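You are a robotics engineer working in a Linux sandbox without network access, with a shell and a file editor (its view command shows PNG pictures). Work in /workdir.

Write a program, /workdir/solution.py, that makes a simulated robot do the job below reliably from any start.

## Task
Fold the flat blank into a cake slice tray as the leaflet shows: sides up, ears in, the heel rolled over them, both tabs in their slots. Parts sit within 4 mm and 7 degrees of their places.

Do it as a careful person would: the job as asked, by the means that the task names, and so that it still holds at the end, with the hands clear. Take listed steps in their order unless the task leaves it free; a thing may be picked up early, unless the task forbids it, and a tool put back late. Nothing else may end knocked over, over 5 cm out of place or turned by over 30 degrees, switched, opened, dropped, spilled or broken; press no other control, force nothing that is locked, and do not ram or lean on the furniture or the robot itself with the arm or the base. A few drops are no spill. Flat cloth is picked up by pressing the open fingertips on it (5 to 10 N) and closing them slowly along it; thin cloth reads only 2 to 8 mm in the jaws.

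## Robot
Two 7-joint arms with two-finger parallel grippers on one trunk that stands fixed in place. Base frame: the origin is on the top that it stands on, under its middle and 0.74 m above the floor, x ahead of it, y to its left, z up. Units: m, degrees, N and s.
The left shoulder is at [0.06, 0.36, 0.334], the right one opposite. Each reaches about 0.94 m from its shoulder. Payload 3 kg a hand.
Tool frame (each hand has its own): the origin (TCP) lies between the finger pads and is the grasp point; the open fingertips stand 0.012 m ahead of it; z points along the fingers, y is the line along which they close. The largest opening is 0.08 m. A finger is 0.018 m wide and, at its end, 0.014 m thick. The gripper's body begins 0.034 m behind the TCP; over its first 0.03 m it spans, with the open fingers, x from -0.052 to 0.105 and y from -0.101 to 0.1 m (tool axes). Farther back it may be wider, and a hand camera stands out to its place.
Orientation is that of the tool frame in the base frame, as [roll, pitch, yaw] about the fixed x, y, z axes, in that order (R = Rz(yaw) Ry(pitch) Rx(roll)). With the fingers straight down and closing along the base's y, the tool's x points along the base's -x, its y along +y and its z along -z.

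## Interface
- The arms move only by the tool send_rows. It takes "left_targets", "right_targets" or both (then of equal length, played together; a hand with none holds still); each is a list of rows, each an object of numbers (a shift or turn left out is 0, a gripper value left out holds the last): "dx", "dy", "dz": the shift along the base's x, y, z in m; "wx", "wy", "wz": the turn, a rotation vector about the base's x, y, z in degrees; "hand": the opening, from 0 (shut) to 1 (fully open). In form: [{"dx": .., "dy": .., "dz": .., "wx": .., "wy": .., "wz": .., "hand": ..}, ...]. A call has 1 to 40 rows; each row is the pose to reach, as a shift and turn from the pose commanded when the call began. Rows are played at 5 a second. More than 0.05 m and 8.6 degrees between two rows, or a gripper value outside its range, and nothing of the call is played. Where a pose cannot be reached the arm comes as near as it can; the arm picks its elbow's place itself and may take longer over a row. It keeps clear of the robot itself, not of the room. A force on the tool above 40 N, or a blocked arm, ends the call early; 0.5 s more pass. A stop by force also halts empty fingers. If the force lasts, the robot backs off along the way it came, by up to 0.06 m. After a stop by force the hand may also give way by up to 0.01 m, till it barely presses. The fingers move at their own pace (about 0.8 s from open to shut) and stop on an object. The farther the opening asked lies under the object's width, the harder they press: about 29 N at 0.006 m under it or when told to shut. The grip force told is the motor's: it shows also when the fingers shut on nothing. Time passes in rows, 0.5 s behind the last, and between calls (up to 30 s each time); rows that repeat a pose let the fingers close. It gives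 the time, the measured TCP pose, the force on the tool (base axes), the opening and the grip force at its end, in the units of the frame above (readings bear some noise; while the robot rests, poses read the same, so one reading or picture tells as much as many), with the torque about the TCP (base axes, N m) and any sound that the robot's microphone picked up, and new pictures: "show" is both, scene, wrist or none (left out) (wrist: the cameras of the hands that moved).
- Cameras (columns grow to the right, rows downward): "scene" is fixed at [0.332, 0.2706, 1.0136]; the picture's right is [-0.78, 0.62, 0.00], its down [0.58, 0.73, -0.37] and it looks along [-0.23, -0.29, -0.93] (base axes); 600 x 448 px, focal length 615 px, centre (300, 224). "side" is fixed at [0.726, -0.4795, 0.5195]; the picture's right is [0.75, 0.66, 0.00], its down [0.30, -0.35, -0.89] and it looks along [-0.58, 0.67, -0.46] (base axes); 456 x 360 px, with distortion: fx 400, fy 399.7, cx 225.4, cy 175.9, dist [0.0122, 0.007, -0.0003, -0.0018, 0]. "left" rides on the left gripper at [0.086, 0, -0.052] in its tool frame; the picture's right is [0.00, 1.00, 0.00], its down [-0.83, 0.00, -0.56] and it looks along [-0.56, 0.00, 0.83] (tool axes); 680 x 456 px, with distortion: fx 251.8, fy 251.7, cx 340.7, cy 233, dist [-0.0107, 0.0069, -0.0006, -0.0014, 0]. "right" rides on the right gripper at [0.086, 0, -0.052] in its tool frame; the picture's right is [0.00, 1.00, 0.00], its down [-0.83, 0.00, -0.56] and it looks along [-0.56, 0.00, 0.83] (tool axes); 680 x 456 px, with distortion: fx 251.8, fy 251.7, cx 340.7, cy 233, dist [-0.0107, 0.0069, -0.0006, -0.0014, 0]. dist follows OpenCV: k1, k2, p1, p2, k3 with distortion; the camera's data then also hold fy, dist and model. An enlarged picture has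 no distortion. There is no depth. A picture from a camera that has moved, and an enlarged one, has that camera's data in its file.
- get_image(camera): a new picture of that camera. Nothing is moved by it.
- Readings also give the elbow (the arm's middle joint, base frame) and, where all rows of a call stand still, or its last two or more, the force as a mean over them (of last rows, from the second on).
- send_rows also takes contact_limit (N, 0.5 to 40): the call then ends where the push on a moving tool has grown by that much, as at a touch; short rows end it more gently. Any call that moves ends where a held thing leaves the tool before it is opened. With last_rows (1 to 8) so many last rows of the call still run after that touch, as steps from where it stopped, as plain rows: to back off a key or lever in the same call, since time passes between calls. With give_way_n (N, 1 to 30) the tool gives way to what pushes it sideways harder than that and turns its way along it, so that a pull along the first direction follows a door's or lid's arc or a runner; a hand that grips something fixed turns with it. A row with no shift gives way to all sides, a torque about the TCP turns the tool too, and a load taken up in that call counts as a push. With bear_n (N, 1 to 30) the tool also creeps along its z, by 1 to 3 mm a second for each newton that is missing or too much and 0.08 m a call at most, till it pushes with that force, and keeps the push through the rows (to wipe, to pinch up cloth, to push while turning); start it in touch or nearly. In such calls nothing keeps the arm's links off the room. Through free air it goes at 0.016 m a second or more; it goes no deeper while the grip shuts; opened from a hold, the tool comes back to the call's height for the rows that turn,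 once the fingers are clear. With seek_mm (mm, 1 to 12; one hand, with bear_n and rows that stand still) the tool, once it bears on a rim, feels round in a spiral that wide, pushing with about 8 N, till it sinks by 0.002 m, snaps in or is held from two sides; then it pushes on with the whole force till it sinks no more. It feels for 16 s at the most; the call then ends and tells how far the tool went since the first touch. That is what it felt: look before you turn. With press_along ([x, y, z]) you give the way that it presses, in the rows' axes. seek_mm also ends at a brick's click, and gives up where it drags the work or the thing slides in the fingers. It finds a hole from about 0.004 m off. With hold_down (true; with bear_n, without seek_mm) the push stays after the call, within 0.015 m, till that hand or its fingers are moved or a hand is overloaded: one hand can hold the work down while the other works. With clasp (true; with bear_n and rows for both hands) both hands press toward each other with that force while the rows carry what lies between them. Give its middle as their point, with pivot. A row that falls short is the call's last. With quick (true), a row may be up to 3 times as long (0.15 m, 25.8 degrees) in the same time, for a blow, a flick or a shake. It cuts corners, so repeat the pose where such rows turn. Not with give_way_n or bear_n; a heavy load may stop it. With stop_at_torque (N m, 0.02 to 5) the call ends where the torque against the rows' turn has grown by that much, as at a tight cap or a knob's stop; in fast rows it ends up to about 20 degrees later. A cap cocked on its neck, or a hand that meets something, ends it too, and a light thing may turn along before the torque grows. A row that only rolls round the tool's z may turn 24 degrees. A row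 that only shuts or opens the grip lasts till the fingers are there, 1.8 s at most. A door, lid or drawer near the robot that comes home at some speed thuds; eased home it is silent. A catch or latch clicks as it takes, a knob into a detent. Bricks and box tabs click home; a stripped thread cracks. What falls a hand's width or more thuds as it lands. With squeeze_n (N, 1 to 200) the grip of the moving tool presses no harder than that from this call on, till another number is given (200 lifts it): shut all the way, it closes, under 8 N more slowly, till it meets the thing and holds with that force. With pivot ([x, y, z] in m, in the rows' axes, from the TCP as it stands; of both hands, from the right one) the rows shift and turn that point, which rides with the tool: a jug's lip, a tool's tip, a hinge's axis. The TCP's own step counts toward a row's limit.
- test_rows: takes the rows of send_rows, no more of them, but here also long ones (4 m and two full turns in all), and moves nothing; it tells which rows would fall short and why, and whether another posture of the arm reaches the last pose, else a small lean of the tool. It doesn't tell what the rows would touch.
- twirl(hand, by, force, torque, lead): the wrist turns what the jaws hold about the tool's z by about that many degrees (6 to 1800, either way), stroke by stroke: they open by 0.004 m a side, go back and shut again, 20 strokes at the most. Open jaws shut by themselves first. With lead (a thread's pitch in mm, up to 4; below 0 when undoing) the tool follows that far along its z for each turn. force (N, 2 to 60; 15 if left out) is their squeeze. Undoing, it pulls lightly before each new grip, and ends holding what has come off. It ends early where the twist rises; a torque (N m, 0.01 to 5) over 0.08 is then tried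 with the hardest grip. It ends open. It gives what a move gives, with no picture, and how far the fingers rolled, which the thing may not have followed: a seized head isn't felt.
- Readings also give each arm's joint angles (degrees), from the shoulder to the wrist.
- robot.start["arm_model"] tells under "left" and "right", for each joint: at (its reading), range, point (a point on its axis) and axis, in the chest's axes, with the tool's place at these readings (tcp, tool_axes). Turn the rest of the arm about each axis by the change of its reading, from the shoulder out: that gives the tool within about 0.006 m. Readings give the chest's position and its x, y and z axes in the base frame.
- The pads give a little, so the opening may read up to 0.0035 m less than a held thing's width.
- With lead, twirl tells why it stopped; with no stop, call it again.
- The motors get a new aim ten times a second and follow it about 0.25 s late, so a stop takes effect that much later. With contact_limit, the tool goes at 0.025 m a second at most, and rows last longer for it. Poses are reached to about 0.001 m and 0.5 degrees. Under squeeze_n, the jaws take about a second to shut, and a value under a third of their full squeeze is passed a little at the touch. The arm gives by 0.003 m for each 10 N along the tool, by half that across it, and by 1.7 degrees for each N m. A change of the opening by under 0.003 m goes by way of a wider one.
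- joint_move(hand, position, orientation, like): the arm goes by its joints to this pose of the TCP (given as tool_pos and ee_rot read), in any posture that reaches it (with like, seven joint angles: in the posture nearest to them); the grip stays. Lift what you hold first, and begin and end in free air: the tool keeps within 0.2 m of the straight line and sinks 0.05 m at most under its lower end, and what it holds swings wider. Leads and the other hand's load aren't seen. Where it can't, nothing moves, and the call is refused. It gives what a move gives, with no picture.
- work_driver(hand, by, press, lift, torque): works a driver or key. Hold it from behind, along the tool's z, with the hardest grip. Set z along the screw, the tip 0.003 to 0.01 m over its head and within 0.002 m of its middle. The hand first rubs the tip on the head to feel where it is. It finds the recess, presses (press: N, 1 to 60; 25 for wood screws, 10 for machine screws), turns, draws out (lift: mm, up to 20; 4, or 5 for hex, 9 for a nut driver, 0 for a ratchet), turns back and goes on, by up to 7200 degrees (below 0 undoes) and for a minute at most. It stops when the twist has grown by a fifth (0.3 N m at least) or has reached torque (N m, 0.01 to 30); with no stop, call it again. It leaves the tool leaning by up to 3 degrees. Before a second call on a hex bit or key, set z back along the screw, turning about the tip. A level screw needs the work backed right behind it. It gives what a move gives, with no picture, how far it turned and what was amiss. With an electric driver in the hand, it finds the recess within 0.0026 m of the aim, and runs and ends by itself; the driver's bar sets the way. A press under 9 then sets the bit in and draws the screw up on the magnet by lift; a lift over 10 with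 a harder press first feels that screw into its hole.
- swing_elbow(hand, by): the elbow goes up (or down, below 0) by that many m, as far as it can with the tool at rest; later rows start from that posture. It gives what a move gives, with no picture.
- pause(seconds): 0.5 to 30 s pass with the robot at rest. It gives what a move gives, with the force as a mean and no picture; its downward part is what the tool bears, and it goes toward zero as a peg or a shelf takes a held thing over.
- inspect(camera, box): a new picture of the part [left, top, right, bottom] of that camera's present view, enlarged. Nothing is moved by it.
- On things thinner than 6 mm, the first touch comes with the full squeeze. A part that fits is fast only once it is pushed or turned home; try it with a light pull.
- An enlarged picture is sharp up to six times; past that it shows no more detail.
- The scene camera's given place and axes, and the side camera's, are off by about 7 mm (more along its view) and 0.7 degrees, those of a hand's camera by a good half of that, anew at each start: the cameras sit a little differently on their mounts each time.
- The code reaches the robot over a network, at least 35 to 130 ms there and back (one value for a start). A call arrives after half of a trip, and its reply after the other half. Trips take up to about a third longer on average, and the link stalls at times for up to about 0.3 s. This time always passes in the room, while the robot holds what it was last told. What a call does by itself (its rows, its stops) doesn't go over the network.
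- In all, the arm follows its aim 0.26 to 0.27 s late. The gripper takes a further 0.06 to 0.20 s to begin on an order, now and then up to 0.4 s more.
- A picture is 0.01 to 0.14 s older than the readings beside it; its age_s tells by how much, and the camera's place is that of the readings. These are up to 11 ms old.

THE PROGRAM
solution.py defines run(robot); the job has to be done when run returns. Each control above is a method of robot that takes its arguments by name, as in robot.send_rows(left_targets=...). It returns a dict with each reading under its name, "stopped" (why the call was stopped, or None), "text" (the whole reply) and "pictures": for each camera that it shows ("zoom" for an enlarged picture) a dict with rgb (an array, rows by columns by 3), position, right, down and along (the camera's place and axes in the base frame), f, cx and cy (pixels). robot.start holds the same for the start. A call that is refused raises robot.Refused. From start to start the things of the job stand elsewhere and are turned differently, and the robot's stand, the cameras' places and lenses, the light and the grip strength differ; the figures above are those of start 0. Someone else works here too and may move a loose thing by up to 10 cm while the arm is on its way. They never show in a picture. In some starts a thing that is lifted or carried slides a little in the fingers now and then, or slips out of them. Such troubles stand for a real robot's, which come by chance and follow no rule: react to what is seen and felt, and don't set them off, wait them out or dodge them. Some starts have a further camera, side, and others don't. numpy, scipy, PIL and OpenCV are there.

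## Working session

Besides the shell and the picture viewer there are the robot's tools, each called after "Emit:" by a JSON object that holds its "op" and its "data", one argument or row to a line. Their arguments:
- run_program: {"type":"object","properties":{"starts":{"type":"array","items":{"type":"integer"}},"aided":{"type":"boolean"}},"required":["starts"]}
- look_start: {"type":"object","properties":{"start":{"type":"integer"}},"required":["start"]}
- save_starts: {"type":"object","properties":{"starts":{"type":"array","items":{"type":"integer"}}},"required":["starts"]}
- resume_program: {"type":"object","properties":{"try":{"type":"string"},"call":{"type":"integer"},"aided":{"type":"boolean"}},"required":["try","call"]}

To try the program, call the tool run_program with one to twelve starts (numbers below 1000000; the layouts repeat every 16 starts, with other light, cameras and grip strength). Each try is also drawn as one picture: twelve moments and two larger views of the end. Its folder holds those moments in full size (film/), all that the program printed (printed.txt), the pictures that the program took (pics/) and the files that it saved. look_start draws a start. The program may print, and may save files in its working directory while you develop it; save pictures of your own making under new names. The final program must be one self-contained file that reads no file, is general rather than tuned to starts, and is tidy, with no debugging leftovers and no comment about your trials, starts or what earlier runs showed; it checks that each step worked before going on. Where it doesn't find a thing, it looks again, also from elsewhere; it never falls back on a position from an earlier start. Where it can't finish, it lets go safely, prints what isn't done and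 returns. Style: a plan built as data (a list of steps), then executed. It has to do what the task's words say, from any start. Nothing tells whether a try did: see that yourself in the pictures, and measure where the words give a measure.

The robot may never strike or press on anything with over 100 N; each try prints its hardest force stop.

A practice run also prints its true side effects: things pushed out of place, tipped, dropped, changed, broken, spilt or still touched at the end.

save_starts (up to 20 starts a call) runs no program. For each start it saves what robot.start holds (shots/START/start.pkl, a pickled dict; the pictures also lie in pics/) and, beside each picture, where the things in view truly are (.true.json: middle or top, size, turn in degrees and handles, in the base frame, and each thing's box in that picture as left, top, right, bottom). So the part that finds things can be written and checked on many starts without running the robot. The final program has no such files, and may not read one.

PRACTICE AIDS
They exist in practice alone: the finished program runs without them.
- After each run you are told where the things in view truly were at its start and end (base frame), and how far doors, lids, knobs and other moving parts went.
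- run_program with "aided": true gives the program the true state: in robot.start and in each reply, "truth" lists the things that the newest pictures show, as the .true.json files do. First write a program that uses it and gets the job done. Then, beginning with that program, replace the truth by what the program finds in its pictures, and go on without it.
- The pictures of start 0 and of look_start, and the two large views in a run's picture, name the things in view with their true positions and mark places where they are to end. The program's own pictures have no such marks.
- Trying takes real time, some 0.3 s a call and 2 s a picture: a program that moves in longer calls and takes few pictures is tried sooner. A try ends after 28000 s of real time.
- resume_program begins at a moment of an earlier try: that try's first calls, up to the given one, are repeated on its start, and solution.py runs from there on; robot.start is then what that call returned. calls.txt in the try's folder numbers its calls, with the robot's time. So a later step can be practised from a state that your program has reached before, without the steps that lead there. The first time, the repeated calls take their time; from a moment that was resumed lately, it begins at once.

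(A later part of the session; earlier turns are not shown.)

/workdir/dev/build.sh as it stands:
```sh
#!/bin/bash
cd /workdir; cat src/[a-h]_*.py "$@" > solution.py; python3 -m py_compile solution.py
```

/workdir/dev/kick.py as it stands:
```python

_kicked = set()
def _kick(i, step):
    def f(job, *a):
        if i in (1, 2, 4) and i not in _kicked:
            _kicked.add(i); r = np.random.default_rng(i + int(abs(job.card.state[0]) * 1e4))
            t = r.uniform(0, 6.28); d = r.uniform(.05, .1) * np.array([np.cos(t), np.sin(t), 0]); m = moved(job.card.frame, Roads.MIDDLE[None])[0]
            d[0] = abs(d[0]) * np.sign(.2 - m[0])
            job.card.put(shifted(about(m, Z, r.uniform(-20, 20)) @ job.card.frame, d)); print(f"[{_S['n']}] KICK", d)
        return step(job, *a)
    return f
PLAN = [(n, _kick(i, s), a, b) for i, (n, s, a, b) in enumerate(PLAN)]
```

```bash
cd /workdir; cat src/d_vision.py src/e_hands.py
```

```text
# ---------------------------------------------------------------- seeing

class View:
    """A picture, with a map of where it shows the green top; mount is the error of its camera's given place."""

    def __init__(self, picture, mount):
        self.picture, self.mount = picture, mount
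        self.camera = pose(picture['position'], np.array([picture[k] for k in ('right', 'down', 'along')]).T)
        self.rgb = np.asarray(picture['rgb'], np.float32)
        r, g, _ = cv2.split(cv2.GaussianBlur(self.rgb, (0, 0), 1))
        hue = (g - r) / (g + r + 20)
        top = np.median(hue[hue > .07]) if np.mean(hue > .07) > .02 else .2
        self.green = np.clip((hue - top) / .07 + 1.45, 0, 1).astype(np.float32)

    def adrift(self):
        """The same view with a mount of its own, which a fit may change."""
        view = copy.copy(self)
        view.mount = self.mount.copy()
        return view

    def project(self, P, mount=None):
        """Pixels of the points P; far outside the picture for points that it can't show."""
        mount, p = self.mount if mount is None else mount, self.picture
        C = self.camera @ pose(mount[:3], Rotation.from_rotvec(mount[3:], degrees=True).as_matrix())
        d = (P - C[:3, 3]) @ C[:3, :3]
        x, y = (d[..., i] / np.maximum(d[..., 2], 1e-4) for i in (0, 1))
        k1, k2, p1, p2, k3 = p['dist'] if p.get('dist') is not None else np.zeros(5)
        r, a, b = np.minimum(x * x + y * y, 3.5), np.clip(x, -2, 2), np.clip(y, -2, 2)
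        x, y = x * k + 2 * p1 * a * b + p2 * (r + 2 * a * a), y * k + p1 * (r + 2 * b * b) + 2 * p2 * a * b
        return np.stack([p['cx'] - .5 + p['f'] * x, p['cy'] - .5 + (p.get('fy') or p['f']) * y], axis=-1)

    def shows(self, px, border=0):
        return ((px > border) & (px < np.array(self.green.shape[::-1]) - 1 - border)).all(axis=-1)

    def green_at(self, P):
        """1 where the points P lie on green, 0 where on something else, NaN outside the picture."""
        px = self.project(P)
        shown = self.shows(px)
        i = np.where(shown[..., None], px + .5, 0).astype(int)
        return np.where(shown, self.green[i[..., 1], i[..., 0]], np.nan)

    def cover(self, card):
        """What the card covers of this picture, at four times its size."""
        mask = np.zeros(np.multiply(self.green.shape, 4), np.uint8)
        for T, (outline, *_) in zip(card.panels(), PANELS):
            corners = self.project(moved(T, np.vstack([np.r_[outline, rim(outline, .02)[0]] + f for f in FACES])))
            corners = corners[np.abs(corners).max(axis=1) < 6000]
            if len(corners):
                cv2.fillConvexPoly(mask, cv2.convexHull(np.int32(corners * 4 + 2)), 1)
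        return mask

    def silhouette(self, card):
        """Points of the card that lie on its outline in this picture: panel, place in the flat blank, outward normal."""
        mask, found = self.cover(card), []
        for i, (T, (outline, *_)) in enumerate(zip(card.panels(), PANELS)):
            P, out = rim(outline, .004)
            for f in FACES:
                px = self.project(moved(T, P + f))
                along = self.project(moved(T, P + f + 1e-4 * np.cross(out, Z))) - px
                normal = along[:, ::-1] * [1, -1] / (np.linalg.norm(along, axis=1, keepdims=True) + 1e-9)
                found += [np.c_[np.full(len(P), i), P + f, px, sign * normal] for sign in (1, -1)]
        found = np.vstack(found)
        found = found[self.shows(found[:, 4:6], 8)]
        for step, covered in ((.6, 0), (2.5, 0), (5, 0), (-1, 1)):
            i = np.int32((found[:, 4:6] + step * found[:, 6:]) * 4 + 2)
            found = found[mask[i[:, 1], i[:, 0]] == covered]
        return found[:, 0].astype(int), found[:, 1:4], found[:, 6:]

    def edges(self, px, normal, reach):
        """From each pixel along its normal, the nearest step from something else out to green: how far, or NaN."""
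        def sample(image, offsets):
            at = (px[:, None] + offsets[..., None] * normal[:, None]).astype(np.float32)
            return cv2.remap(image, at[..., 0], at[..., 1], cv2.INTER_LINEAR, borderMode=cv2.BORDER_REPLICATE)

        steps = np.arange(-reach - 2, reach + 2.1, .5)
        g = sample(self.green, steps)
        rising = (g[:, 4:-5] < .5) & (g[:, 5:-4] >= .5) & (g[:, :-9] < .3) & (g[:, 9:] > .7)
        rough = steps[4:-5][np.where(rising, np.abs(steps[4:-5]), np.inf).argmin(axis=1)] + .25
        colour = sample(self.rgb, rough[:, None] + np.arange(-2.5, 2.6, .5))
        change = colour[:, -1] - colour[:, 0]
        share = ((colour - colour[:, :1]) @ change[..., None])[..., 0] / ((change ** 2).sum(-1)[:, None] + 1e-6)
        fine = rough + 2.75 - .5 * np.clip(share, 0, 1).sum(axis=1)
        return np.where(rising.any(axis=1), np.where(np.abs(fine - rough) < 1.2, fine, rough), np.nan)


def search(views, rims, places, width):
    """Of the places (x, y, yaw), where a thing with these rims best shows against the green: place and score."""
    P, out = rims

    def scores(places, width):
        c, s = np.cos(np.radians(places[:, 2:])), np.sin(np.radians(places[:, 2:]))
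        sides = [np.stack(np.broadcast_arrays(places[:, :1] + c * Q[:, 0] - s * Q[:, 1],
                                              places[:, 1:2] + s * Q[:, 0] + c * Q[:, 1], Q[:, 2]), axis=-1)
                 for Q in (P - width * out, P + width * out)]
        inside, outside = (np.array([view.green_at(Q) for view in views]) for Q in sides)
        return np.nan_to_num(outside * (1 - inside)).max(axis=0).mean(axis=1) - np.nan_to_num(inside).max(axis=0).mean(axis=1)

    rough = np.concatenate([scores(part, width) for part in np.array_split(places, len(places) // 3000 + 1)])
    near = grid(np.linspace(-1, 1, 7) * width, np.linspace(-1, 1, 7) * width, np.linspace(-4, 4, 7))
    places = (places[np.argsort(-rough)[:30], None] + near).reshape(-1, 3)
    fine = (scores(places, width) + scores(places, width / 2) + scores(places, width / 4) / 2) / 2.5
    return places[fine.argmax()], fine.max()


def fit(views, card, doubt, mounts, play, reaches=(14, 7, 3, 2)):
    """Fits the card's state and the listed mounts to the outlines in the views; doubt and play: how far they may be off.

    Gives the card, what doubt is left, and the outline that agrees: its length in m and the patches of picture that it crosses.
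    """
    guess, scale = np.r_[(card.state, *mounts)], np.r_[doubt, np.tile(np.repeat(play, 3), len(mounts))]
    x = np.zeros(len(guess))

    def unpack(x):
        state = guess + x * scale
        return Card(state[:3], state[3:10]), {id(m): part for m, part in zip(mounts, state[10:].reshape(-1, 6))}

    def pixels(view, poses, fitted, panel, P):
        return view.project(moved(poses[panel], P[:, None])[:, 0], fitted.get(id(view.mount)))

    def misses(x):
        card, fitted = unpack(x)
        poses = card.panels()
        return np.concatenate([((pixels(view, poses, fitted, panel, P) - aim) * normal).sum(axis=1)
                               for view, panel, P, normal, aim in matches])

    for reach in reaches:
        card, matches = unpack(x)[0], []
        for view in views:
            panel, P, normal = view.silhouette(card)
            if len(P):
                px = pixels(view, card.panels(), {}, panel, P)
                off = view.edges(px, normal, reach)
                matches.append((view, *(a[~np.isnan(off)] for a in (panel, P, normal, px + off[:, None] * normal))))
        if not matches:
            return card, np.array(doubt), 0, 0
        for _ in range(4):
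            miss = misses(x)
            J = np.column_stack([(misses(x + step) - miss) / 1e-3 for step in 1e-3 * np.eye(len(x))])
            weight = .3 / (1 + (miss / (reach / 3)) ** 2)
            stiffness = J.T @ (weight[:, None] * J) + np.eye(len(x))
            x = x - np.linalg.solve(stiffness, J.T @ (weight * miss) + x)
        for mount in mounts:
            mount[:] = unpack(x)[1][id(mount)]
    patches = np.vstack([np.c_[np.full(len(match[4]), i), match[4] // 12] for i, match in enumerate(matches)])[np.abs(misses(x)) < 1.5]
    left = np.sqrt(np.diag(np.linalg.inv(stiffness))) * scale
    return unpack(x)[0], left[:10], .004 * len(patches), len(np.unique(patches, axis=0))


def stray(views, card):
    """The share of a band just inside the card's outline where the views show green instead."""
    green = []
    for view in views:
        depth = cv2.distanceTransform(view.cover(card)[2::4, 2::4].copy(), cv2.DIST_L2, 3)
        inset = max(3.5, .003 * view.picture['f'] / view.camera[2, 3])
        green += list(view.green[(depth > inset) & (depth < 2 * inset)] > .85)
    return np.mean(green) if green else 1


def find_card(views, card, nearby=False):
    """Searches each view for the card, folded as it is believed to be, nearby or anywhere: the best place and its score."""
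    P, out = card.rims(.03)
    middle = P.mean(axis=0) * [1, 1, 0]
    places = grid(np.arange(-.08, .45, .014), np.arange(-.35, .35, .014), np.arange(0, 360, 6))
    if nearby:
        near = np.linspace(-.06, .06, 13)
        places = grid(near, near, np.arange(-28, 29, 4)) + np.r_[moved(card.frame, middle[None])[0, :2], card.state[2]]
    place, score = max((search([view], (P - middle, out), places, .012) for view in views), key=lambda found: found[1])
    T = flat(*place) @ pose(-middle)
    return np.array([T[0, 3], T[1, 3], place[2]]), score


def find_leaflet(views):
    """The pose of the middle of the leaflet's front edge, x pointing behind it, and how well it shows."""
    half, _, _, lean = Room.LEAFLET
    up = np.array([np.sin(lean), 0, np.cos(lean)])
    P = np.array([y * Y for y in np.linspace(.02 - half, half - .02, 16)] +
                 [k * half * Y + h * up for k in (1, -1) for h in np.linspace(.02, .06, 8)])
    out = np.array([-X] * 16 + [Y] * 8 + [-Y] * 8)
    places = np.r_[grid(np.arange(.2, .6, .016), np.arange(-.35, .35, .016), np.arange(-32, 33, 4)),
                   grid(np.arange(-.3, -.03, .016), np.arange(-.35, .35, .016), np.arange(148, 213, 4))]
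    place, score = search(views, (P, out), places, .016)
    return flat(*place), score



# ---------------------------------------------------------------- where the hands go, in the blank's frame

TIP, FINGER, OPEN = .0122, .014, .08                # fingertips ahead of the TCP, a finger's thickness, widest gap
LOW, HOVER, HIGH = .035, .09, .14                   # heights of the fingertips: over the flat card, the walls, a raised flap


def fingers(u, v, z, facing, lean=0):
    """The hand with the middle of its fingertips at (u, v, z), its camera toward facing, leaning back from +u."""
    R = rot(Y, -lean) @ rot(Z, facing) @ rot(X, 180)
    return pose(np.array([u, v, z]) - TIP * R[:, 2], R)


def knuckle(facing, u, z, gap=0, lean=0, v=0):
    """The hand, closing along u, with the outer edge of its front fingertip at (u, v, z)."""
    return fingers(*([u, v, z] - rot(Y, -lean) @ X * (gap / 2 + FINGER)), facing, lean)


def raised(T, z=HOVER):
    return shifted(T, (z + TIP - T[2, 3]) * Z)


def side_crease(k):
    """On a side's crease near the tip, x pointing across it to the floor of the tray."""
    return side_frame(k) @ flat(np.hypot(LENGTH, HALF) - .02, 0, -90 * k)


def hold_pose(k, facing, u, lean):
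    """Open fingers on the floor and the heel wall, out of the way of side k and leaning away from it."""
    return pose([u, -k * .018, THICK + .009 * np.sin(np.radians(lean))], rot(X, k * lean)) @ fingers(0, 0, 0, facing, -.5)


def ear_sweep(k, facing, angles):
    """Poses in which the front finger of the open hand has turned the ear by these angles."""
    poses = []
    for t in np.radians(180 - SLANT + np.asarray(angles)):
        along, ahead = np.array([np.cos(t), np.sin(t)]), np.array([-np.sin(t), np.cos(t)])
        u, v = [0, HALF] + .03 * along - (np.abs(ahead) @ [.006, .008] + .002) * ahead
        poses.append(fingers(u - (OPEN + FINGER) / 2, k * v, .042, facing))
    return poses


def heel_pinch(facing, lean, u=.0015):
    """The fingers astride the rolled heel, leaning about their pads."""
    return about(np.array([u, 0, .046]), Y, -lean) @ fingers(u, 0, .0335, facing)


class Way:
    """Poses that a hand goes through, from a hover on; which way it faces; and what counts against choosing it.

    Where it takes hold of the card, swing is how far it may turn the card before it looks again.
    """

    def __init__(self, poses, facing=0, flaw=0, swing=180):
        self.poses, self.facing, self.flaw, self.swing = poses, facing, flaw, swing


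def drag_ways(spot, facings, flaw, swing):
    """Open fingers that stand on their edges on a flat panel; on the floor of the tray they would slip."""
    poses = [spot @ flat(0, 0, facing) @ fingers(.009 * np.sign(lean), 0, THICK + .0023, 0, lean) for facing in facings for lean in (10, -10)]
    return [Way([raised(T, .06), T], flaw=flaw, swing=swing) for T in poses]


TIP_GRIP = fingers(.165, 0, .0195, 0)
TIP_ENTRY = fingers(.2, 0, .0195, 0)
TIP_WAY = Way([raised(TIP_ENTRY), TIP_ENTRY, TIP_GRIP])
RESTING = .0153                                     # the fingertips are lower than this when the hand lies on the upright sides
ON_CREASE = drag_ways(pose(-.011 * X), (0, 180), 0, 90)
ON_FLAP = drag_ways(pose(-.051 * X), (0, 180), .25, 45) + drag_ways(pose(-.059 * X), (90, -90), .4, 35)
ON_SIDE = {k: drag_ways(side_frame(k) @ pose([.09, k * .022, 0]), (90, -90), .4, 35) for k in (1, -1)}
TAB = .012                                          # a finger here meets one of the tabs

# Ways of the heel hand's knuckle: u, z, gap, lean, v.
RAISE_HEEL = [(-.13, .007, 0, 0, TAB), (-.122, .008, 0, 0, TAB), (-.114, .02, 0, 0, TAB), (-.104, .034, 0, 0, TAB),
              (-.092, .044, 0, 0, TAB), (-.078, .048, 0, 0, .008), (-.066, .051, 0, 0, .004), (-.056, .0625, 0, 0, 0),
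              (-.042, .073, 0, 0, 0), (-.022, .081, .02, 4, 0), (0, .084, .05, 11, 0), (.022, .081, .07, 19, 0),
              (.034, .077, .07, 24, 0)]
ROLL_HEEL = [RAISE_HEEL[-1], (.038, .0747, .05, 24, 0), (.043, .069, .039, 21, 0), (.044, .058, .034, 15, 0),
             (.04, .046, .029, 10, 0), (.034, .036, .023, 5, 0), (.028, .031, .016, 0, 0)]


def side_ways(k):
    """The ways that the tip hand and the heel hand may take while side k is creased, and the handles that are left then."""
    lifting = [side_crease(k) @ knuckle(90 * k, u, z) for u, z in ((-.065, HOVER), (-.065, 0), (.025, .04), (-.04, .08))]
    holds = [(hold_pose(k, facing, u, lean), facing, flaw) for facing in (90, -90)
             for u, lean, flaw in ((-.01, 0, 0), (-.025, 0, .002), (-.01, 14, .002))]
    holding = [Way([raised(T, z), T], facing, flaw + .004 * (z == LOW)) for T, facing, flaw in holds for z in (HOVER, LOW)]
    return [Way(lifting)], holding, ON_FLAP + (ON_SIDE[-1] if k == 1 else [TIP_WAY])


def ears_way(facing):
    left, right = (ear_sweep(k, facing, (-15, 50, 110, 166)) for k in (1, -1))
    return Way([fingers(-.06, 0, HOVER, facing), raised(left[0], .08), *left, *right[::-1], raised(right[0], .08)], facing)


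def heel_way(facing):
    points = (-.136, .06), (-.136, 0), RAISE_HEEL[6], RAISE_HEEL[-1], ROLL_HEEL[3]
    return Way([fingers(-.08, 0, HIGH, facing), *(knuckle(facing, *point) for point in points), heel_pinch(facing, -3)], facing)


SIDE_WAYS = {k: side_ways(k) for k in (1, -1)}
EARS_WAYS, HEEL_WAYS = (([TIP_WAY], [way(facing) for facing in (90, -90)], []) for way in (ears_way, heel_way))
```

```bash
cd /workdir; cat src/f_plan.py src/g_rig.py; cat dev/l.sh dev/c.sh dev/ed.py
```

```text
# ---------------------------------------------------------------- planning

ENOUGH = .02        # ease: clearance in m, with 6 degrees to a joint's limit counting as 0.01; more than this gains nothing
ONE_MORE_MOVE = .008


def follow(room, hand, q, poses):
    """Joint angles (n, K, 7) from the postures q along the poses (n, K, 4, 4), and the least ease so far (0: failed)."""
    arm = room.arms[hand]
    track, ease = np.zeros(poses.shape[:2] + (7,)), np.zeros(poses.shape[:2])
    alive, least = np.arange(len(q)), np.full(len(q), ENOUGH)
    for k in range(poses.shape[1]):
        if not len(alive):
            break
        p, there = arm.solve(q, poses[alive, k])
        least = np.minimum(least, np.minimum(room.clear(arm.spheres(p), hand), (arm.margin(p) - 3) / 600))
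        least = np.minimum(least, (np.abs(p[:, None] - arm.balked).max(axis=2).min(axis=1, initial=np.inf) - .06) / 50)
        good = there & (np.abs(p - q).max(axis=1) < .6) & (least > 0)
        alive, q, least = alive[good], p[good], least[good]
        track[alive, k], ease[alive, k] = q, least
    return track, ease


def tracks(room, hand, frames, way):
    """All the ways in which the arm can follow a way given in each of the frames: frame's index, joint angles, ease."""
    poses = frames[:, None] @ np.array(dense(way, .05, 20))
    free = np.flatnonzero(room.clear(placed(poses, HAND), True).min(axis=1) > 0)
    owner, q = room.arms[hand].postures(poses[free, 0]) if len(free) else (free, np.zeros((0, 7)))
    track, ease = follow(room, hand, q, poses[free[owner]])
    done = ease[:, -1] > 0
    return free[owner][done], track[done], ease[done, -1]


def worth(ease):
    """What a margin is worth: little room counts the more against a choice."""
    return ease - 1.5 * np.maximum(.008 - ease, 0)


def choices(room, hand, frames, ways, now, holding=False):
    """For each frame in which the arm can go one of the ways, its best few choices: ease, cost, way, postures on it."""
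    found = {}
    for way in ways:
        for i, track, ease in zip(*tracks(room, hand, frames, way.poses)):
            cost = way.flaw + 3e-4 * np.abs(track[0] - now).sum() + .006 * holding
            found.setdefault(i, []).append((ease, cost, way, track[np.linspace(0, len(track) - 1, 8).round().astype(int)]))
    if holding:
        leaving = room.arms[hand].place(now) @ np.linalg.inv(TIP_GRIP) @ np.array(dense(TIP_WAY.poses[::-1], .05))
        ease = follow(room, hand, now[None], leaving[None])[1]
        found.setdefault(0, []).append((ease[0, -1], 0, ways[0], np.tile(now, (8, 1))))
    return {i: sorted(some, key=lambda choice: choice[1] - worth(choice[0]))[:8] for i, some in found.items()}


class Setup:
    """The place of the card, which hand works at its tip, the heel hand's way, and the postures that both begin in."""

    def __init__(self, ways, frame, tip, way, postures, ease, merit):
        self.ways, self.frame, self.way, self.postures, self.ease, self.merit = ways, frame, way, postures, ease, merit
        self.tip, self.heel, self.facing = tip, OTHER[tip], way.facing


def setups(room, ways, frames, limits, floors, now, gripping=None):
    """The best setup in each frame that has one of more merit than its floor; limits is the ease of the card itself."""
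    best, floors, n = {}, floors.copy(), -len(HAND)
    for tip, toward in (('left', 1), ('right', -1)):
        heel, own = OTHER[tip], np.flatnonzero(frames[:, 1, 0] * toward > -.4)
        at_tip = choices(room, tip, frames[own], ways[0], now[tip], gripping == tip and len(own) == 1)
        own, at_tip = own[list(at_tip)], list(at_tip.values())
        for j, at_heel in choices(room, heel, frames[own], ways[1], now[heel]).items():
            i = own[j]
            pairs = [(min(a[0], b[0], limits[i]), a[1] + b[1], b[2], a[3], b[3]) for a in at_tip[j] for b in at_heel]
            for ease, cost, way, tip_track, heel_track in sorted(pairs, key=lambda pair: pair[1] - worth(pair[0])):
                if worth(ease) - cost <= floors[i]:
                    break
                A, B = room.arms[tip].spheres(tip_track), room.arms[heel].spheres(heel_track)
                A, hand, B = A[:, :n].reshape(-1, 4), A[:, n:].reshape(-1, 4), (B.reshape(-1, 4), B[:, :n].reshape(-1, 4))
                between = min(apart(A, B[0]), apart(hand, B[1]))    # the ways themselves keep the hands apart
                cost += max(.025 - between, 0)
                if between > .013 and ease > 0 and worth(ease) - cost > floors[i]:
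                    floors[i] = worth(ease) - cost
                    best[i] = Setup(ways, frames[i], tip, way, {tip: tip_track[0], heel: heel_track[0]}, ease, floors[i])
    return best


def best_setup(room, card, ways, following, frames, costs, now, gripping=None):
    """The setup of most merit, less its cost, where the card lies (the first frame) or in another; None if there is none.

    A place that also serves the following ways saves moving the card once more; one where no hand can move it is a trap.
    """
    def trap(frame):
        return ways[2] and not any((tracks(room, hand, frame[None], way.poses)[2] > .003).any() for way in ways[2] for hand in HANDS)

    limits = np.minimum(room.clear(placed(frames, card.dots())), room.on_table(moved(frames, PANELS[0][0]))) + .012
    limits[0] += .008                               # the card lies there already
    order = np.array([i for i in np.argsort(costs) if limits[i] > .004], int)
    best, value = None, -1
    for batch in np.array_split(order, len(order) // 150 + 1):
        if not len(batch) or value > ENOUGH - costs[batch[0]] - .004:
            break
        found = setups(room, ways, frames[batch], limits[batch], value + costs[batch], now, gripping)
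        batch, found = batch[list(found)], list(found.values())
        if following and found:
            floors = np.array([setup.merit - ONE_MORE_MOVE for setup in found])
            later = setups(room, following, frames[batch], limits[batch], floors, found[floors.argmax()].postures)
            for j, setup in enumerate(found):
                setup.merit = min(setup.merit, later[j].merit) if j in later else floors[j]
        for i, setup in zip(batch, found):
            if setup.merit - costs[i] > value and not trap(setup.frame):
                best, value = setup, setup.merit - costs[i]
    return best


class Roads:
    """The ways along which the card can slide over the table, on a grid of places of its middle."""

    RANGES = np.arange(-.08, .45, .02), np.arange(-.3, .31, .02), np.arange(0, 360, 10)
    MIDDLE = np.array([.03, 0, 0])
    SWING = np.radians(.15)                         # m of way that a degree of turn counts as

    def __init__(self, room, card, spots):
        self.frames = flat(*grid(*self.RANGES).T) @ pose(-self.MIDDLE)
        gap = np.zeros(len(self.frames))
        for part in np.array_split(np.arange(len(gap)), 10):
            T = self.frames[part]
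            S = placed(T, card.dots())
            hand = np.max([room.clear(placed(T @ spot, HAND), True) for spot in spots], axis=0)
            leaflet, table = room.off_leaflet(S), room.on_table(moved(T, PANELS[0][0]))
            gap[part] = np.min([room.clear(S) + .012, leaflet * 3, leaflet + .002, hand, table + .01], axis=0)
        toll = 1 + (np.maximum(.022 - gap, 0) / .008) ** 2
        shape = [len(r) for r in self.RANGES]
        cell = grid(*map(np.arange, shape))
        edges = []
        for step in grid(*[(-1, 0, 1)] * 3)[14:]:
            a = np.flatnonzero(((cell + step >= 0) & (cell + step < shape))[:, :2].all(axis=1))
            b = np.ravel_multi_index((cell[a] + step).T, shape, mode='wrap')
            edges.append((np.linalg.norm(step * [.02, .02, 10 * self.SWING]) * (toll[a] + toll[b]) / 2, a, b))
        length, a, b = map(np.concatenate, zip(*edges))
        self.graph = coo_matrix((length, (a, b)), shape=(len(gap),) * 2).tocsr()

    def way_length(self, A, B):
        turn = (yaw_of(A) - yaw_of(B) + 180) % 360 - 180
        return np.hypot(np.linalg.norm(moved(A - B, self.MIDDLE[None])[..., 0, :], axis=-1), turn * self.SWING)

    def costs(self, frame):
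        """For each place, the cost of the way from frame, and the place before it on that way."""
        return dijkstra(self.graph, False, self.way_length(self.frames, frame).argmin(), True)

    def routes(self, frame, goal):
        """The best way from frame toward goal, in steps; and then short ways in all directions, the most promising first."""
        (cost, before), off = self.costs(goal), self.way_length(self.frames, frame)
        way = [off.argmin()]
        while before[way[-1]] >= 0:
            way.append(before[way[-1]])
        yield np.array(dense([frame, *self.frames[way[1:-1]], goal], .02, 8)[:16])
        for i in sorted(np.flatnonzero((off > .012) & (off < .05)), key=lambda i: cost[i]):
            yield np.array(dense([frame, self.frames[i]], .02, 8))


def joint_route(room, card, hand, start, goal, other, seed):
    """Postures from start to goal between which the arm can go straight, clear of the room, the card and the other arm."""
    arm, obstacles = room.arms[hand], (room.arms[OTHER[hand]].spheres(other), placed(card.frame, card.dots()))

    def gaps(q):
        S = arm.spheres(q)
        return np.stack(room.gaps(S, hand) + [apart(S, O) for O in obstacles] + [(S[..., 2] - S[..., 3]).min(-1) - .05], axis=-1)

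    def line(a, b):
        return np.linspace(a, b, int(np.abs(b - a).max() / .04) + 2)

    def free(q):
        """Where an end is tighter than is wanted, the way has to gain room as it leaves that end."""
        need = (at_ends + np.abs(q[:, None] - ends).max(axis=-1)[..., None] * wanted * 2).min(axis=1) - .001
        return (gaps(q) >= np.minimum(need, wanted)).all(axis=-1)

    def advance(tree, toward):
        """Grows the tree toward a posture as far as it is free; True if it gets there."""
        nearest = min(tree, key=lambda way: np.abs(way[-1] - toward).sum())
        q = line(nearest[-1], toward)
        blocked = np.flatnonzero(~free(q))
        if not len(blocked) or blocked[0] > 2:
            tree.append(nearest + [q[blocked[0] - 2 if len(blocked) else -1]])
        return not len(blocked)

    def shortened(way):
        for _ in range(40):
            (a, b), (s, t) = np.sort(random.choice(len(way) - 1, 2, replace=False)), random.uniform(size=2)
            p, q = way[a] + s * (way[a + 1] - way[a]), way[b] + t * (way[b + 1] - way[b])
            if free(line(p, q)).all():
                way = way[:a + 1] + [p, q] + way[b + 1:]
        kept = [0]
        while kept[-1] < len(way) - 1:
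            kept.append(next((j for j in range(len(way) - 1, kept[-1] + 1, -1) if free(line(way[kept[-1]], way[j])).all()), kept[-1] + 1))
        return [way[j] for j in kept]

    ends, random = np.array([start, goal]), np.random.default_rng(seed)
    at_ends = gaps(ends)
    if not seed and np.abs(goal - start).max() < .8 and (gaps(line(start, goal)) > np.minimum(at_ends.min(axis=0), .015) - .002).all():
        return [start, goal]
    low, high = np.maximum(ends.min(axis=0) - .7, arm.lo + .1), np.minimum(ends.max(axis=0) + .7, arm.hi - .1)
    for wanted in np.outer([1, .5, .25], [.03, .01, .01, .01, .01, .015, .035, .02, .02]):
        if not seed and free(line(start, goal)).all():
            return [start, goal]
        trees, found = ([[start]], [[goal]]), []
        for i in range(800):
            grown, rest = trees if i % 2 else trees[::-1]
            advance(grown, random.uniform(low, high))
            if len(grown) > 1 and advance(rest, grown[-1][-1]):
                found.append(shortened(trees[0][-1] + trees[1][-1][-2::-1]))
                trees = [[start]], [[goal]]
                if len(found) == 4:
                    break
        if found:
            return min(found, key=lambda way: np.abs(np.diff(way, axis=0)).sum())
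    raise NoWay(f'the {hand} arm has no free way', (hand, goal))

# ---------------------------------------------------------------- the robot

STIFFNESS = 3300                                    # N for each m that an arm gives along its tool


class Rig:
    """The robot's controls, in terms of poses; every move is given from the pose that was last measured."""

    def __init__(self, robot):
        self.robot, self.now = robot, dict(robot.start)
        self.arms = {hand: Arm(self.now['arm_model'][hand], np.array(self.now['chest position']), hand) for hand in HANDS}
        self.mounts = {camera: np.zeros(6) for camera in self.now['pictures']}
        self.clicks = 0

    def call(self, control, **arguments):
        try:
            reply = getattr(self.robot, control)(**arguments)
        except self.robot.Refused as refusal:
            raise NoWay(f'{control} was refused: {refusal}') from None
        self.now.update(reply)
        self.clicks += ''.join(re.findall('heard:.*', reply['text'])).count('click')
        return reply

    def pose(self, hand):
        return pose(self.now[hand + '_tool_pos'], Rotation.from_euler('xyz', self.now[hand + '_ee_rot'], degrees=True).as_matrix())

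    def joints(self, hand):
        return np.radians(self.now[hand + '_joint angles'])

    def force(self, hand):
        return np.array(self.now[hand + '_ft_force'])

    def gap(self, hand):
        return self.now[hand + '_finger_gap']

    def view(self, camera):
        return View(self.call('get_image', camera=camera)['pictures'][camera], self.mounts[camera])

    def play(self, hand, poses, gaps=None, carrying=False, jolts=0, **options):
        """One row for each pose. The rows go on where the card has only come free of the fingers, and after so many jolts."""
        gaps, first, releases = np.broadcast_to(np.nan if gaps is None else gaps, len(poses)), 0, 0 if carrying else 3
        while first < len(poses):
            here, rows = self.pose(hand), []
            for T, gap in zip(poses[first:first + 40], gaps[first:]):
                values = [*(T - here)[:3, 3], *np.degrees(turn_between(here, T)), np.clip(gap / OPEN, 0, 1)]
                rows.append({name: float(x) for name, x in zip(('dx', 'dy', 'dz', 'wx', 'wy', 'wz', 'hand'), values) if not np.isnan(x)})
            stopped = self.call('send_rows', **{hand + '_targets': rows}, **options)['stopped'] or ''
            releases, jolts = releases - ('left the tool' in stopped), jolts - (bool(stopped) and 'left the tool' not in stopped)
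            if min(releases, jolts) < 0:
                raise Stopped(f'the {hand} hand {stopped}')
            row = re.search(r'row (\d+)', stopped)
            first += max(int(row[1]) - 2, 0) if row else 40

    def go(self, hand, *poses, gap=None, step=.025, turn=6, **options):
        """Straight through the poses."""
        self.play(hand, dense([self.pose(hand), *poses], step, turn)[1:], gap, **options)
        if max(np.divide(distance(self.pose(hand), poses[-1]), [.012, 6])) > 1:
            raise Trouble(f'the {hand} hand falls short of its way', (hand, self.joints(hand)))

    def trace(self, hand, frame, facing, points):
        """Leads the knuckle slowly through points (u, z, gap, lean, v) of a frame, from the first one on."""
        rows = np.vstack([np.linspace(a, b, int(np.max(np.abs(np.subtract(b, a)) / [.003, .003, .008, 3, .003])) + 2)[1:]
                          for a, b in zip(points, points[1:])])
        self.play(hand, [frame @ knuckle(facing, *row) for row in rows], rows[:, 2])

    def nudge(self, hand, by, **options):
        self.go(hand, shifted(self.pose(hand), by), **options)

    def jaws(self, hand, gap, **options):
        self.play(hand, [self.pose(hand)] * 5, gap, **options)

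    def press(self, hand, force, farthest=.02):
        """Pushes down, in small steps, till the hand bears that force."""
        lowest = self.pose(hand)[2, 3] - farthest
        for _ in range(20):
            missing = force - self.force(hand)[2]
            if missing < 1.5:
                return
            if self.pose(hand)[2, 3] < lowest:
                break
            self.nudge(hand, -Z * min(.003, missing / 4000), jolts=1)
        raise Trouble(f'the {hand} hand finds nothing to press on')

    def unload(self, hand):
        """Takes back what the arm has given while it pressed down, so that the hand stays where it is without a load."""
        for _ in range(2):
            if self.force(hand)[2] > 2.5:
                self.nudge(hand, Z * (self.force(hand)[2] / STIFFNESS + .0005))

    def skim(self, hand, T):
        """Lowers the fingertips to within a mm of the table, over the pose T, but not onto it: there they would judder."""
        self.go(hand, raised(T, .007))
        self.go(hand, raised(T, .0025), step=.002, jolts=1)
        for _ in range(8):
            if self.force(hand)[2] > 1.8:
                self.nudge(hand, .0006 * Z)
            elif self.pose(hand)[2, 3] > TIP + .00105:
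                self.nudge(hand, -Z * max(.0005, self.pose(hand)[2, 3] - TIP - .0012), jolts=1)
        if self.pose(hand)[2, 3] > TIP + THICK:
            raise Trouble(f'the {hand} hand does not get down to the table', (hand, self.joints(hand)))

    def touch(self, hand, way, force, farthest):
        """Creeps that way till the hand pushes with about that force."""
        start, idle = self.pose(hand)[:3, 3], self.force(hand)
        for _ in range(5):
            self.play(hand, [self.pose(hand)] * 6, bear_n=force, press_along=way.tolist())
            if (self.pose(hand)[:3, 3] - start) @ way > farthest:
                break
            if (idle - self.force(hand)) @ way > force / 2:
                return
        raise Trouble(f'the {hand} hand does not meet the edge of the card')

    def toward(self, hand, goal):
        """Goes straight to a pose, or as far toward it as the arm can."""
        arm, q, last = self.arms[hand], self.joints(hand)[None], self.pose(hand)
        for T in dense([last, goal], .01)[1:]:
            q, there = arm.solve(q, T)
            if not there[0] or arm.margin(q)[0] < min(3, arm.margin(self.joints(hand)) - .5):
                break
            last = T
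        if distance(last, self.pose(hand))[0] > .003:
            self.play(hand, dense([self.pose(hand), last], .025)[1:])

    def lift(self, hand, z=HOVER):
        self.unload(hand)
        if self.pose(hand)[2, 3] < z + TIP:
            self.toward(hand, raised(self.pose(hand), z))

    def hop(self, hand, q):
        arm = self.arms[hand]
        T = arm.place(q)
        reply = self.call('joint_move', hand=hand, position=T[:3, 3].tolist(), like=np.degrees(q).tolist(),
                          orientation=Rotation.from_matrix(T[:3, :3]).as_euler('xyz', degrees=True).tolist())
        if reply['stopped']:
            raise Trouble(f'the {hand} arm {reply["stopped"]}')
        if np.abs(self.joints(hand) - q).max() > .6 or np.abs(arm.spheres(self.joints(hand)) - arm.spheres(q)).max() > .045:
            raise NoWay(f'the {hand} arm took another posture')

    def travel(self, room, card, hand, goal):
        """Takes the arm to a posture through free air, in hops that are short enough to be nearly straight."""
        self.lift(hand)
        for attempt in range(3):
            if np.abs(self.joints(hand) - goal).max() < .08 and distance(self.pose(hand), self.arms[hand].place(goal))[0] < .004:
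                return
            way = joint_route(room, card, hand, self.joints(hand), goal, self.joints(OTHER[hand]), attempt)
            try:
                for a, b in zip(way, way[1:]):
                    hops = np.abs((b - a) * [1.3, 1.3, 1.3, 1.3, 1, 1, .6]).max() * (1 + attempt) / 1.1
                    for q in np.linspace(a, b, int(hops) + 2)[1:]:
                        self.hop(hand, q)
                return
            except NoWay:
                continue
        raise NoWay(f'the {hand} arm does not get to its posture', (hand, goal))
#!/bin/bash
# l.sh RUN: the log without the moves
grep -v "^  \[\|^   true\|^   mounts" /workdir/runs/$1*/log.txt | grep -v " fit " | cut -c1-${2:-170}
c () 
{ 
    grep -v "^   true" runs/$1/log.txt | awk -v a=$2 -v b=$3 '{match($0,/\[[0-9]+\]/); n=substr($0,RSTART+1,RLENGTH-2)+0; if(n>=a&&n<=b)print}' | cut -c1-${4:-175}
}
cd /workdir; c "$@"
def sub(f,a,b):
    f='/workdir/src/'+next(n for n in __import__('os').listdir('/workdir/src') if n.startswith(f) and n.endswith('.py'))
    s=open(f).read(); assert s.count(a)==1,(f,a,s.count(a)); open(f,'w').write(s.replace(a,b))
def cut(f,a,b,new):
    f='/workdir/src/'+next(n for n in __import__('os').listdir('/workdir/src') if n.startswith(f) and n.endswith('.py'))
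    s=open(f).read(); i=s.index(a); j=s.index(b,i+1) if b else len(s); open(f,'w').write(s[:i]+new+s[j:])
```

```bash
cd /workdir; dev/build.sh dev/dbg.py dev/kick.py; ls runs | tail -5
```

```text
069_start2
070_start14
070_start15
070_start2
070_start37
```

Emit:
{"op": "run_program", "data": {
  "starts": [30,17,21,24],
  "aided": true
}}

```text
start 30: the program ran to its end; ended at 595 s after 325 calls; force stops 0; side effects: none; picture: runs/071_start30/film.png
truly, at the start (base frame, m): cake slice blank middle [0.076, -0.194, 0.001], turned 124.0 degrees; leaflet middle [0.409, 0.026, 0.133], turned -81.0 degrees; cake slice blank inner wall middle [0.225, -0.092, 0.001], turned to -0.0 degrees (shut 90.0, open 0.0); cake slice blank wall top middle [0.2, -0.109, 0.001], turned to -0.0 degrees (shut 90.0, open 0.0); cake slice blank left ear middle [0.208, -0.213, 0.001], turned to -0.0 degrees (shut 107.0, open 0.0); letter e block middle [0.11, -0.61, 0.012], turned -80.0 degrees; cake slice blank heel wall middle [0.174, -0.127, 0.001], turned to -0.0 degrees (shut 90.0, open 0.0)
truly, at the end (base frame, m): cake slice blank middle [0.276, -0.213, 0.001], turned -160.0 degrees
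truly, parts that move: cake slice blank inner wall turns from 90 (shut) to 0 (open) degrees: -0 at the start, -0 to 100.7 on the way, 92 at the end; cake slice blank wall top turns from 90 (shut) to 0 (open) degrees: -0 at the start, -0 to 103.9 on the way, 87.3 at the end; cake slice blank left ear turns from 107 (shut) to 0 (open) degrees: -0 at the start, -0 to 107.7 on the way, 106.9 at the end; cake slice blank heel wall turns from 90 (shut) to 0 (open) degrees: -0 at the start, -0.1 to 91 on the way, 90.2 at the end; cake slice blank right ear turns from 107 (shut) to 0 (open) degrees: -0 at the start, -0 to 107.3 on the way, 106.9 at the end; cake slice blank left side turns from 90 (shut) to 0 (open) degrees: -0 at the start, -0 to 118.2 on the way, 88.2 at the end; cake slice blank right side turns from 90 (shut) to 0 (open) degrees: -0 at the start, -0 to 118.9 on the way, 87.4 at the end
[325] the tray is folded

start 17: the program ran to its end; ended at 581 s after 301 calls; force stops 0; side effects: none; picture: runs/071_start17/film.png
truly, at the start (base frame, m): cake slice blank middle [0.17, -0.008, 0.001], turned 9.0 degrees; leaflet middle [0.437, 0.021, 0.133], turned -75.0 degrees
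truly, at the end (base frame, m): cake slice blank middle [0.29, -0.189, 0.001], turned -174.0 degrees
truly, parts that move: cake slice blank left side turns from 90 (shut) to 0 (open) degrees: -0 at the start, -0 to 116.9 on the way, 87.7 at the end; cake slice blank right side turns from 90 (shut) to 0 (open) degrees: -0 at the start, -0 to 117.9 on the way, 87.5 at the end; cake slice blank heel wall turns from 90 (shut) to 0 (open) degrees: -0 at the start, -0.4 to 90.7 on the way, 90.2 at the end; cake slice blank left ear turns from 107 (shut) to 0 (open) degrees: -0 at the start, -0 to 107 on the way, 106.9 at the end; cake slice blank right ear turns from 107 (shut) to 0 (open) degrees: -0 at the start, -0 to 107 on the way, 106.9 at the end; cake slice blank wall top turns from 90 (shut) to 0 (open) degrees: -0 at the start, -0 to 102.3 on the way, 87.4 at the end; cake slice blank inner wall turns from 90 (shut) to 0 (open) degrees: -0 at the start, -0 to 106.1 on the way, 91.9 at the end
[301] the tray is folded

start 21: the program ran to its end; ended at 651 s after 321 calls; force stops 0; side effects: none; picture: runs/071_start21/film.png
truly, at the start (base frame, m): cake slice blank middle [0.139, 0.013, 0.001], turned 2.0 degrees; leaflet middle [0.41, -0.126, 0.133], turned -103.0 degrees; cake slice blank right side middle [0.196, 0.025, 0.001], turned to -0.0 degrees (shut 90.0, open 0.0); cake slice blank right ear middle [0.232, -0.082, 0.001], turned to -0.0 degrees (shut 107.0, open 0.0)
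truly, at the end (base frame, m): cake slice blank middle [0.281, 0.213, 0.001], turned -16.0 degrees
truly, parts that move: cake slice blank right side turns from 90 (shut) to 0 (open) degrees: -0 at the start, -0 to 119.1 on the way, 88.2 at the end; cake slice blank right ear turns from 107 (shut) to 0 (open) degrees: -0 at the start, -0 to 113 on the way, 107 at the end; cake slice blank heel wall turns from 90 (shut) to 0 (open) degrees: -0 at the start, -0.1 to 91 on the way, 90.3 at the end; cake slice blank wall top turns from 90 (shut) to 0 (open) degrees: -0 at the start, -0 to 104.9 on the way, 87.4 at the end; cake slice blank left side turns from 90 (shut) to 0 (open) degrees: -0 at the start, -0 to 116 on the way, 87.2 at the end; cake slice blank inner wall turns from 90 (shut) to 0 (open) degrees: -0 at the start, -0 to 105.4 on the way, 91.8 at the end; cake slice blank left ear turns from 107 (shut) to 0 (open) degrees: -0 at the start, -0 to 107.1 on the way, 106.9 at the end
[153] turn the left ear in: the sides are not between the fingers (gap 0.000 m)
[321] the tray is folded

start 24: the program ran to its end; ended at 564 s after 262 calls; force stops 0; side effects: none; picture: runs/071_start24/film.png
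truly, at the start (base frame, m): cake slice blank middle [0.183, 0.033, 0.001], turned 24.0 degrees; cake slice blank right ear middle [0.306, -0.019, 0.001], turned to -0.0 degrees (shut 107.0, open 0.0); cake slice blank inner wall middle [0.257, -0.131, 0.001], turned to -0.0 degrees (shut 90.0, open 0.0); cake slice blank wall top middle [0.245, -0.104, 0.001], turned to -0.0 degrees (shut 90.0, open 0.0); cake slice blank heel wall middle [0.231, -0.074, 0.001], turned to -0.0 degrees (shut 90.0, open 0.0); letter k block middle [0.28, 0.53, 0.012], turned 98.0 degrees; cake slice blank right side middle [0.231, 0.066, 0.001], turned to -0.0 degrees (shut 90.0, open 0.0)
truly, at the end (base frame, m): cake slice blank middle [0.273, 0.205, 0.001], turned -19.0 degrees
truly, parts that move: cake slice blank right ear turns from 107 (shut) to 0 (open) degrees: -0 at the start, -0 to 107.1 on the way, 106.9 at the end; cake slice blank inner wall turns from 90 (shut) to 0 (open) degrees: -0 at the start, -0 to 99.9 on the way, 91.9 at the end; cake slice blank wall top turns from 90 (shut) to 0 (open) degrees: -0 at the start, -0 to 104.8 on the way, 87.4 at the end; cake slice blank heel wall turns from 90 (shut) to 0 (open) degrees: -0 at the start, -0.1 to 90.9 on the way, 90.3 at the end; cake slice blank right side turns from 90 (shut) to 0 (open) degrees: -0 at the start, -0 to 116.1 on the way, 87.3 at the end; cake slice blank left side turns from 90 (shut) to 0 (open) degrees: -0 at the start, -0 to 118.7 on the way, 88.2 at the end; cake slice blank left ear turns from 107 (shut) to 0 (open) degrees: -0 at the start, -0 to 107.5 on the way, 107 at the end
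[262] the tray is folded
```

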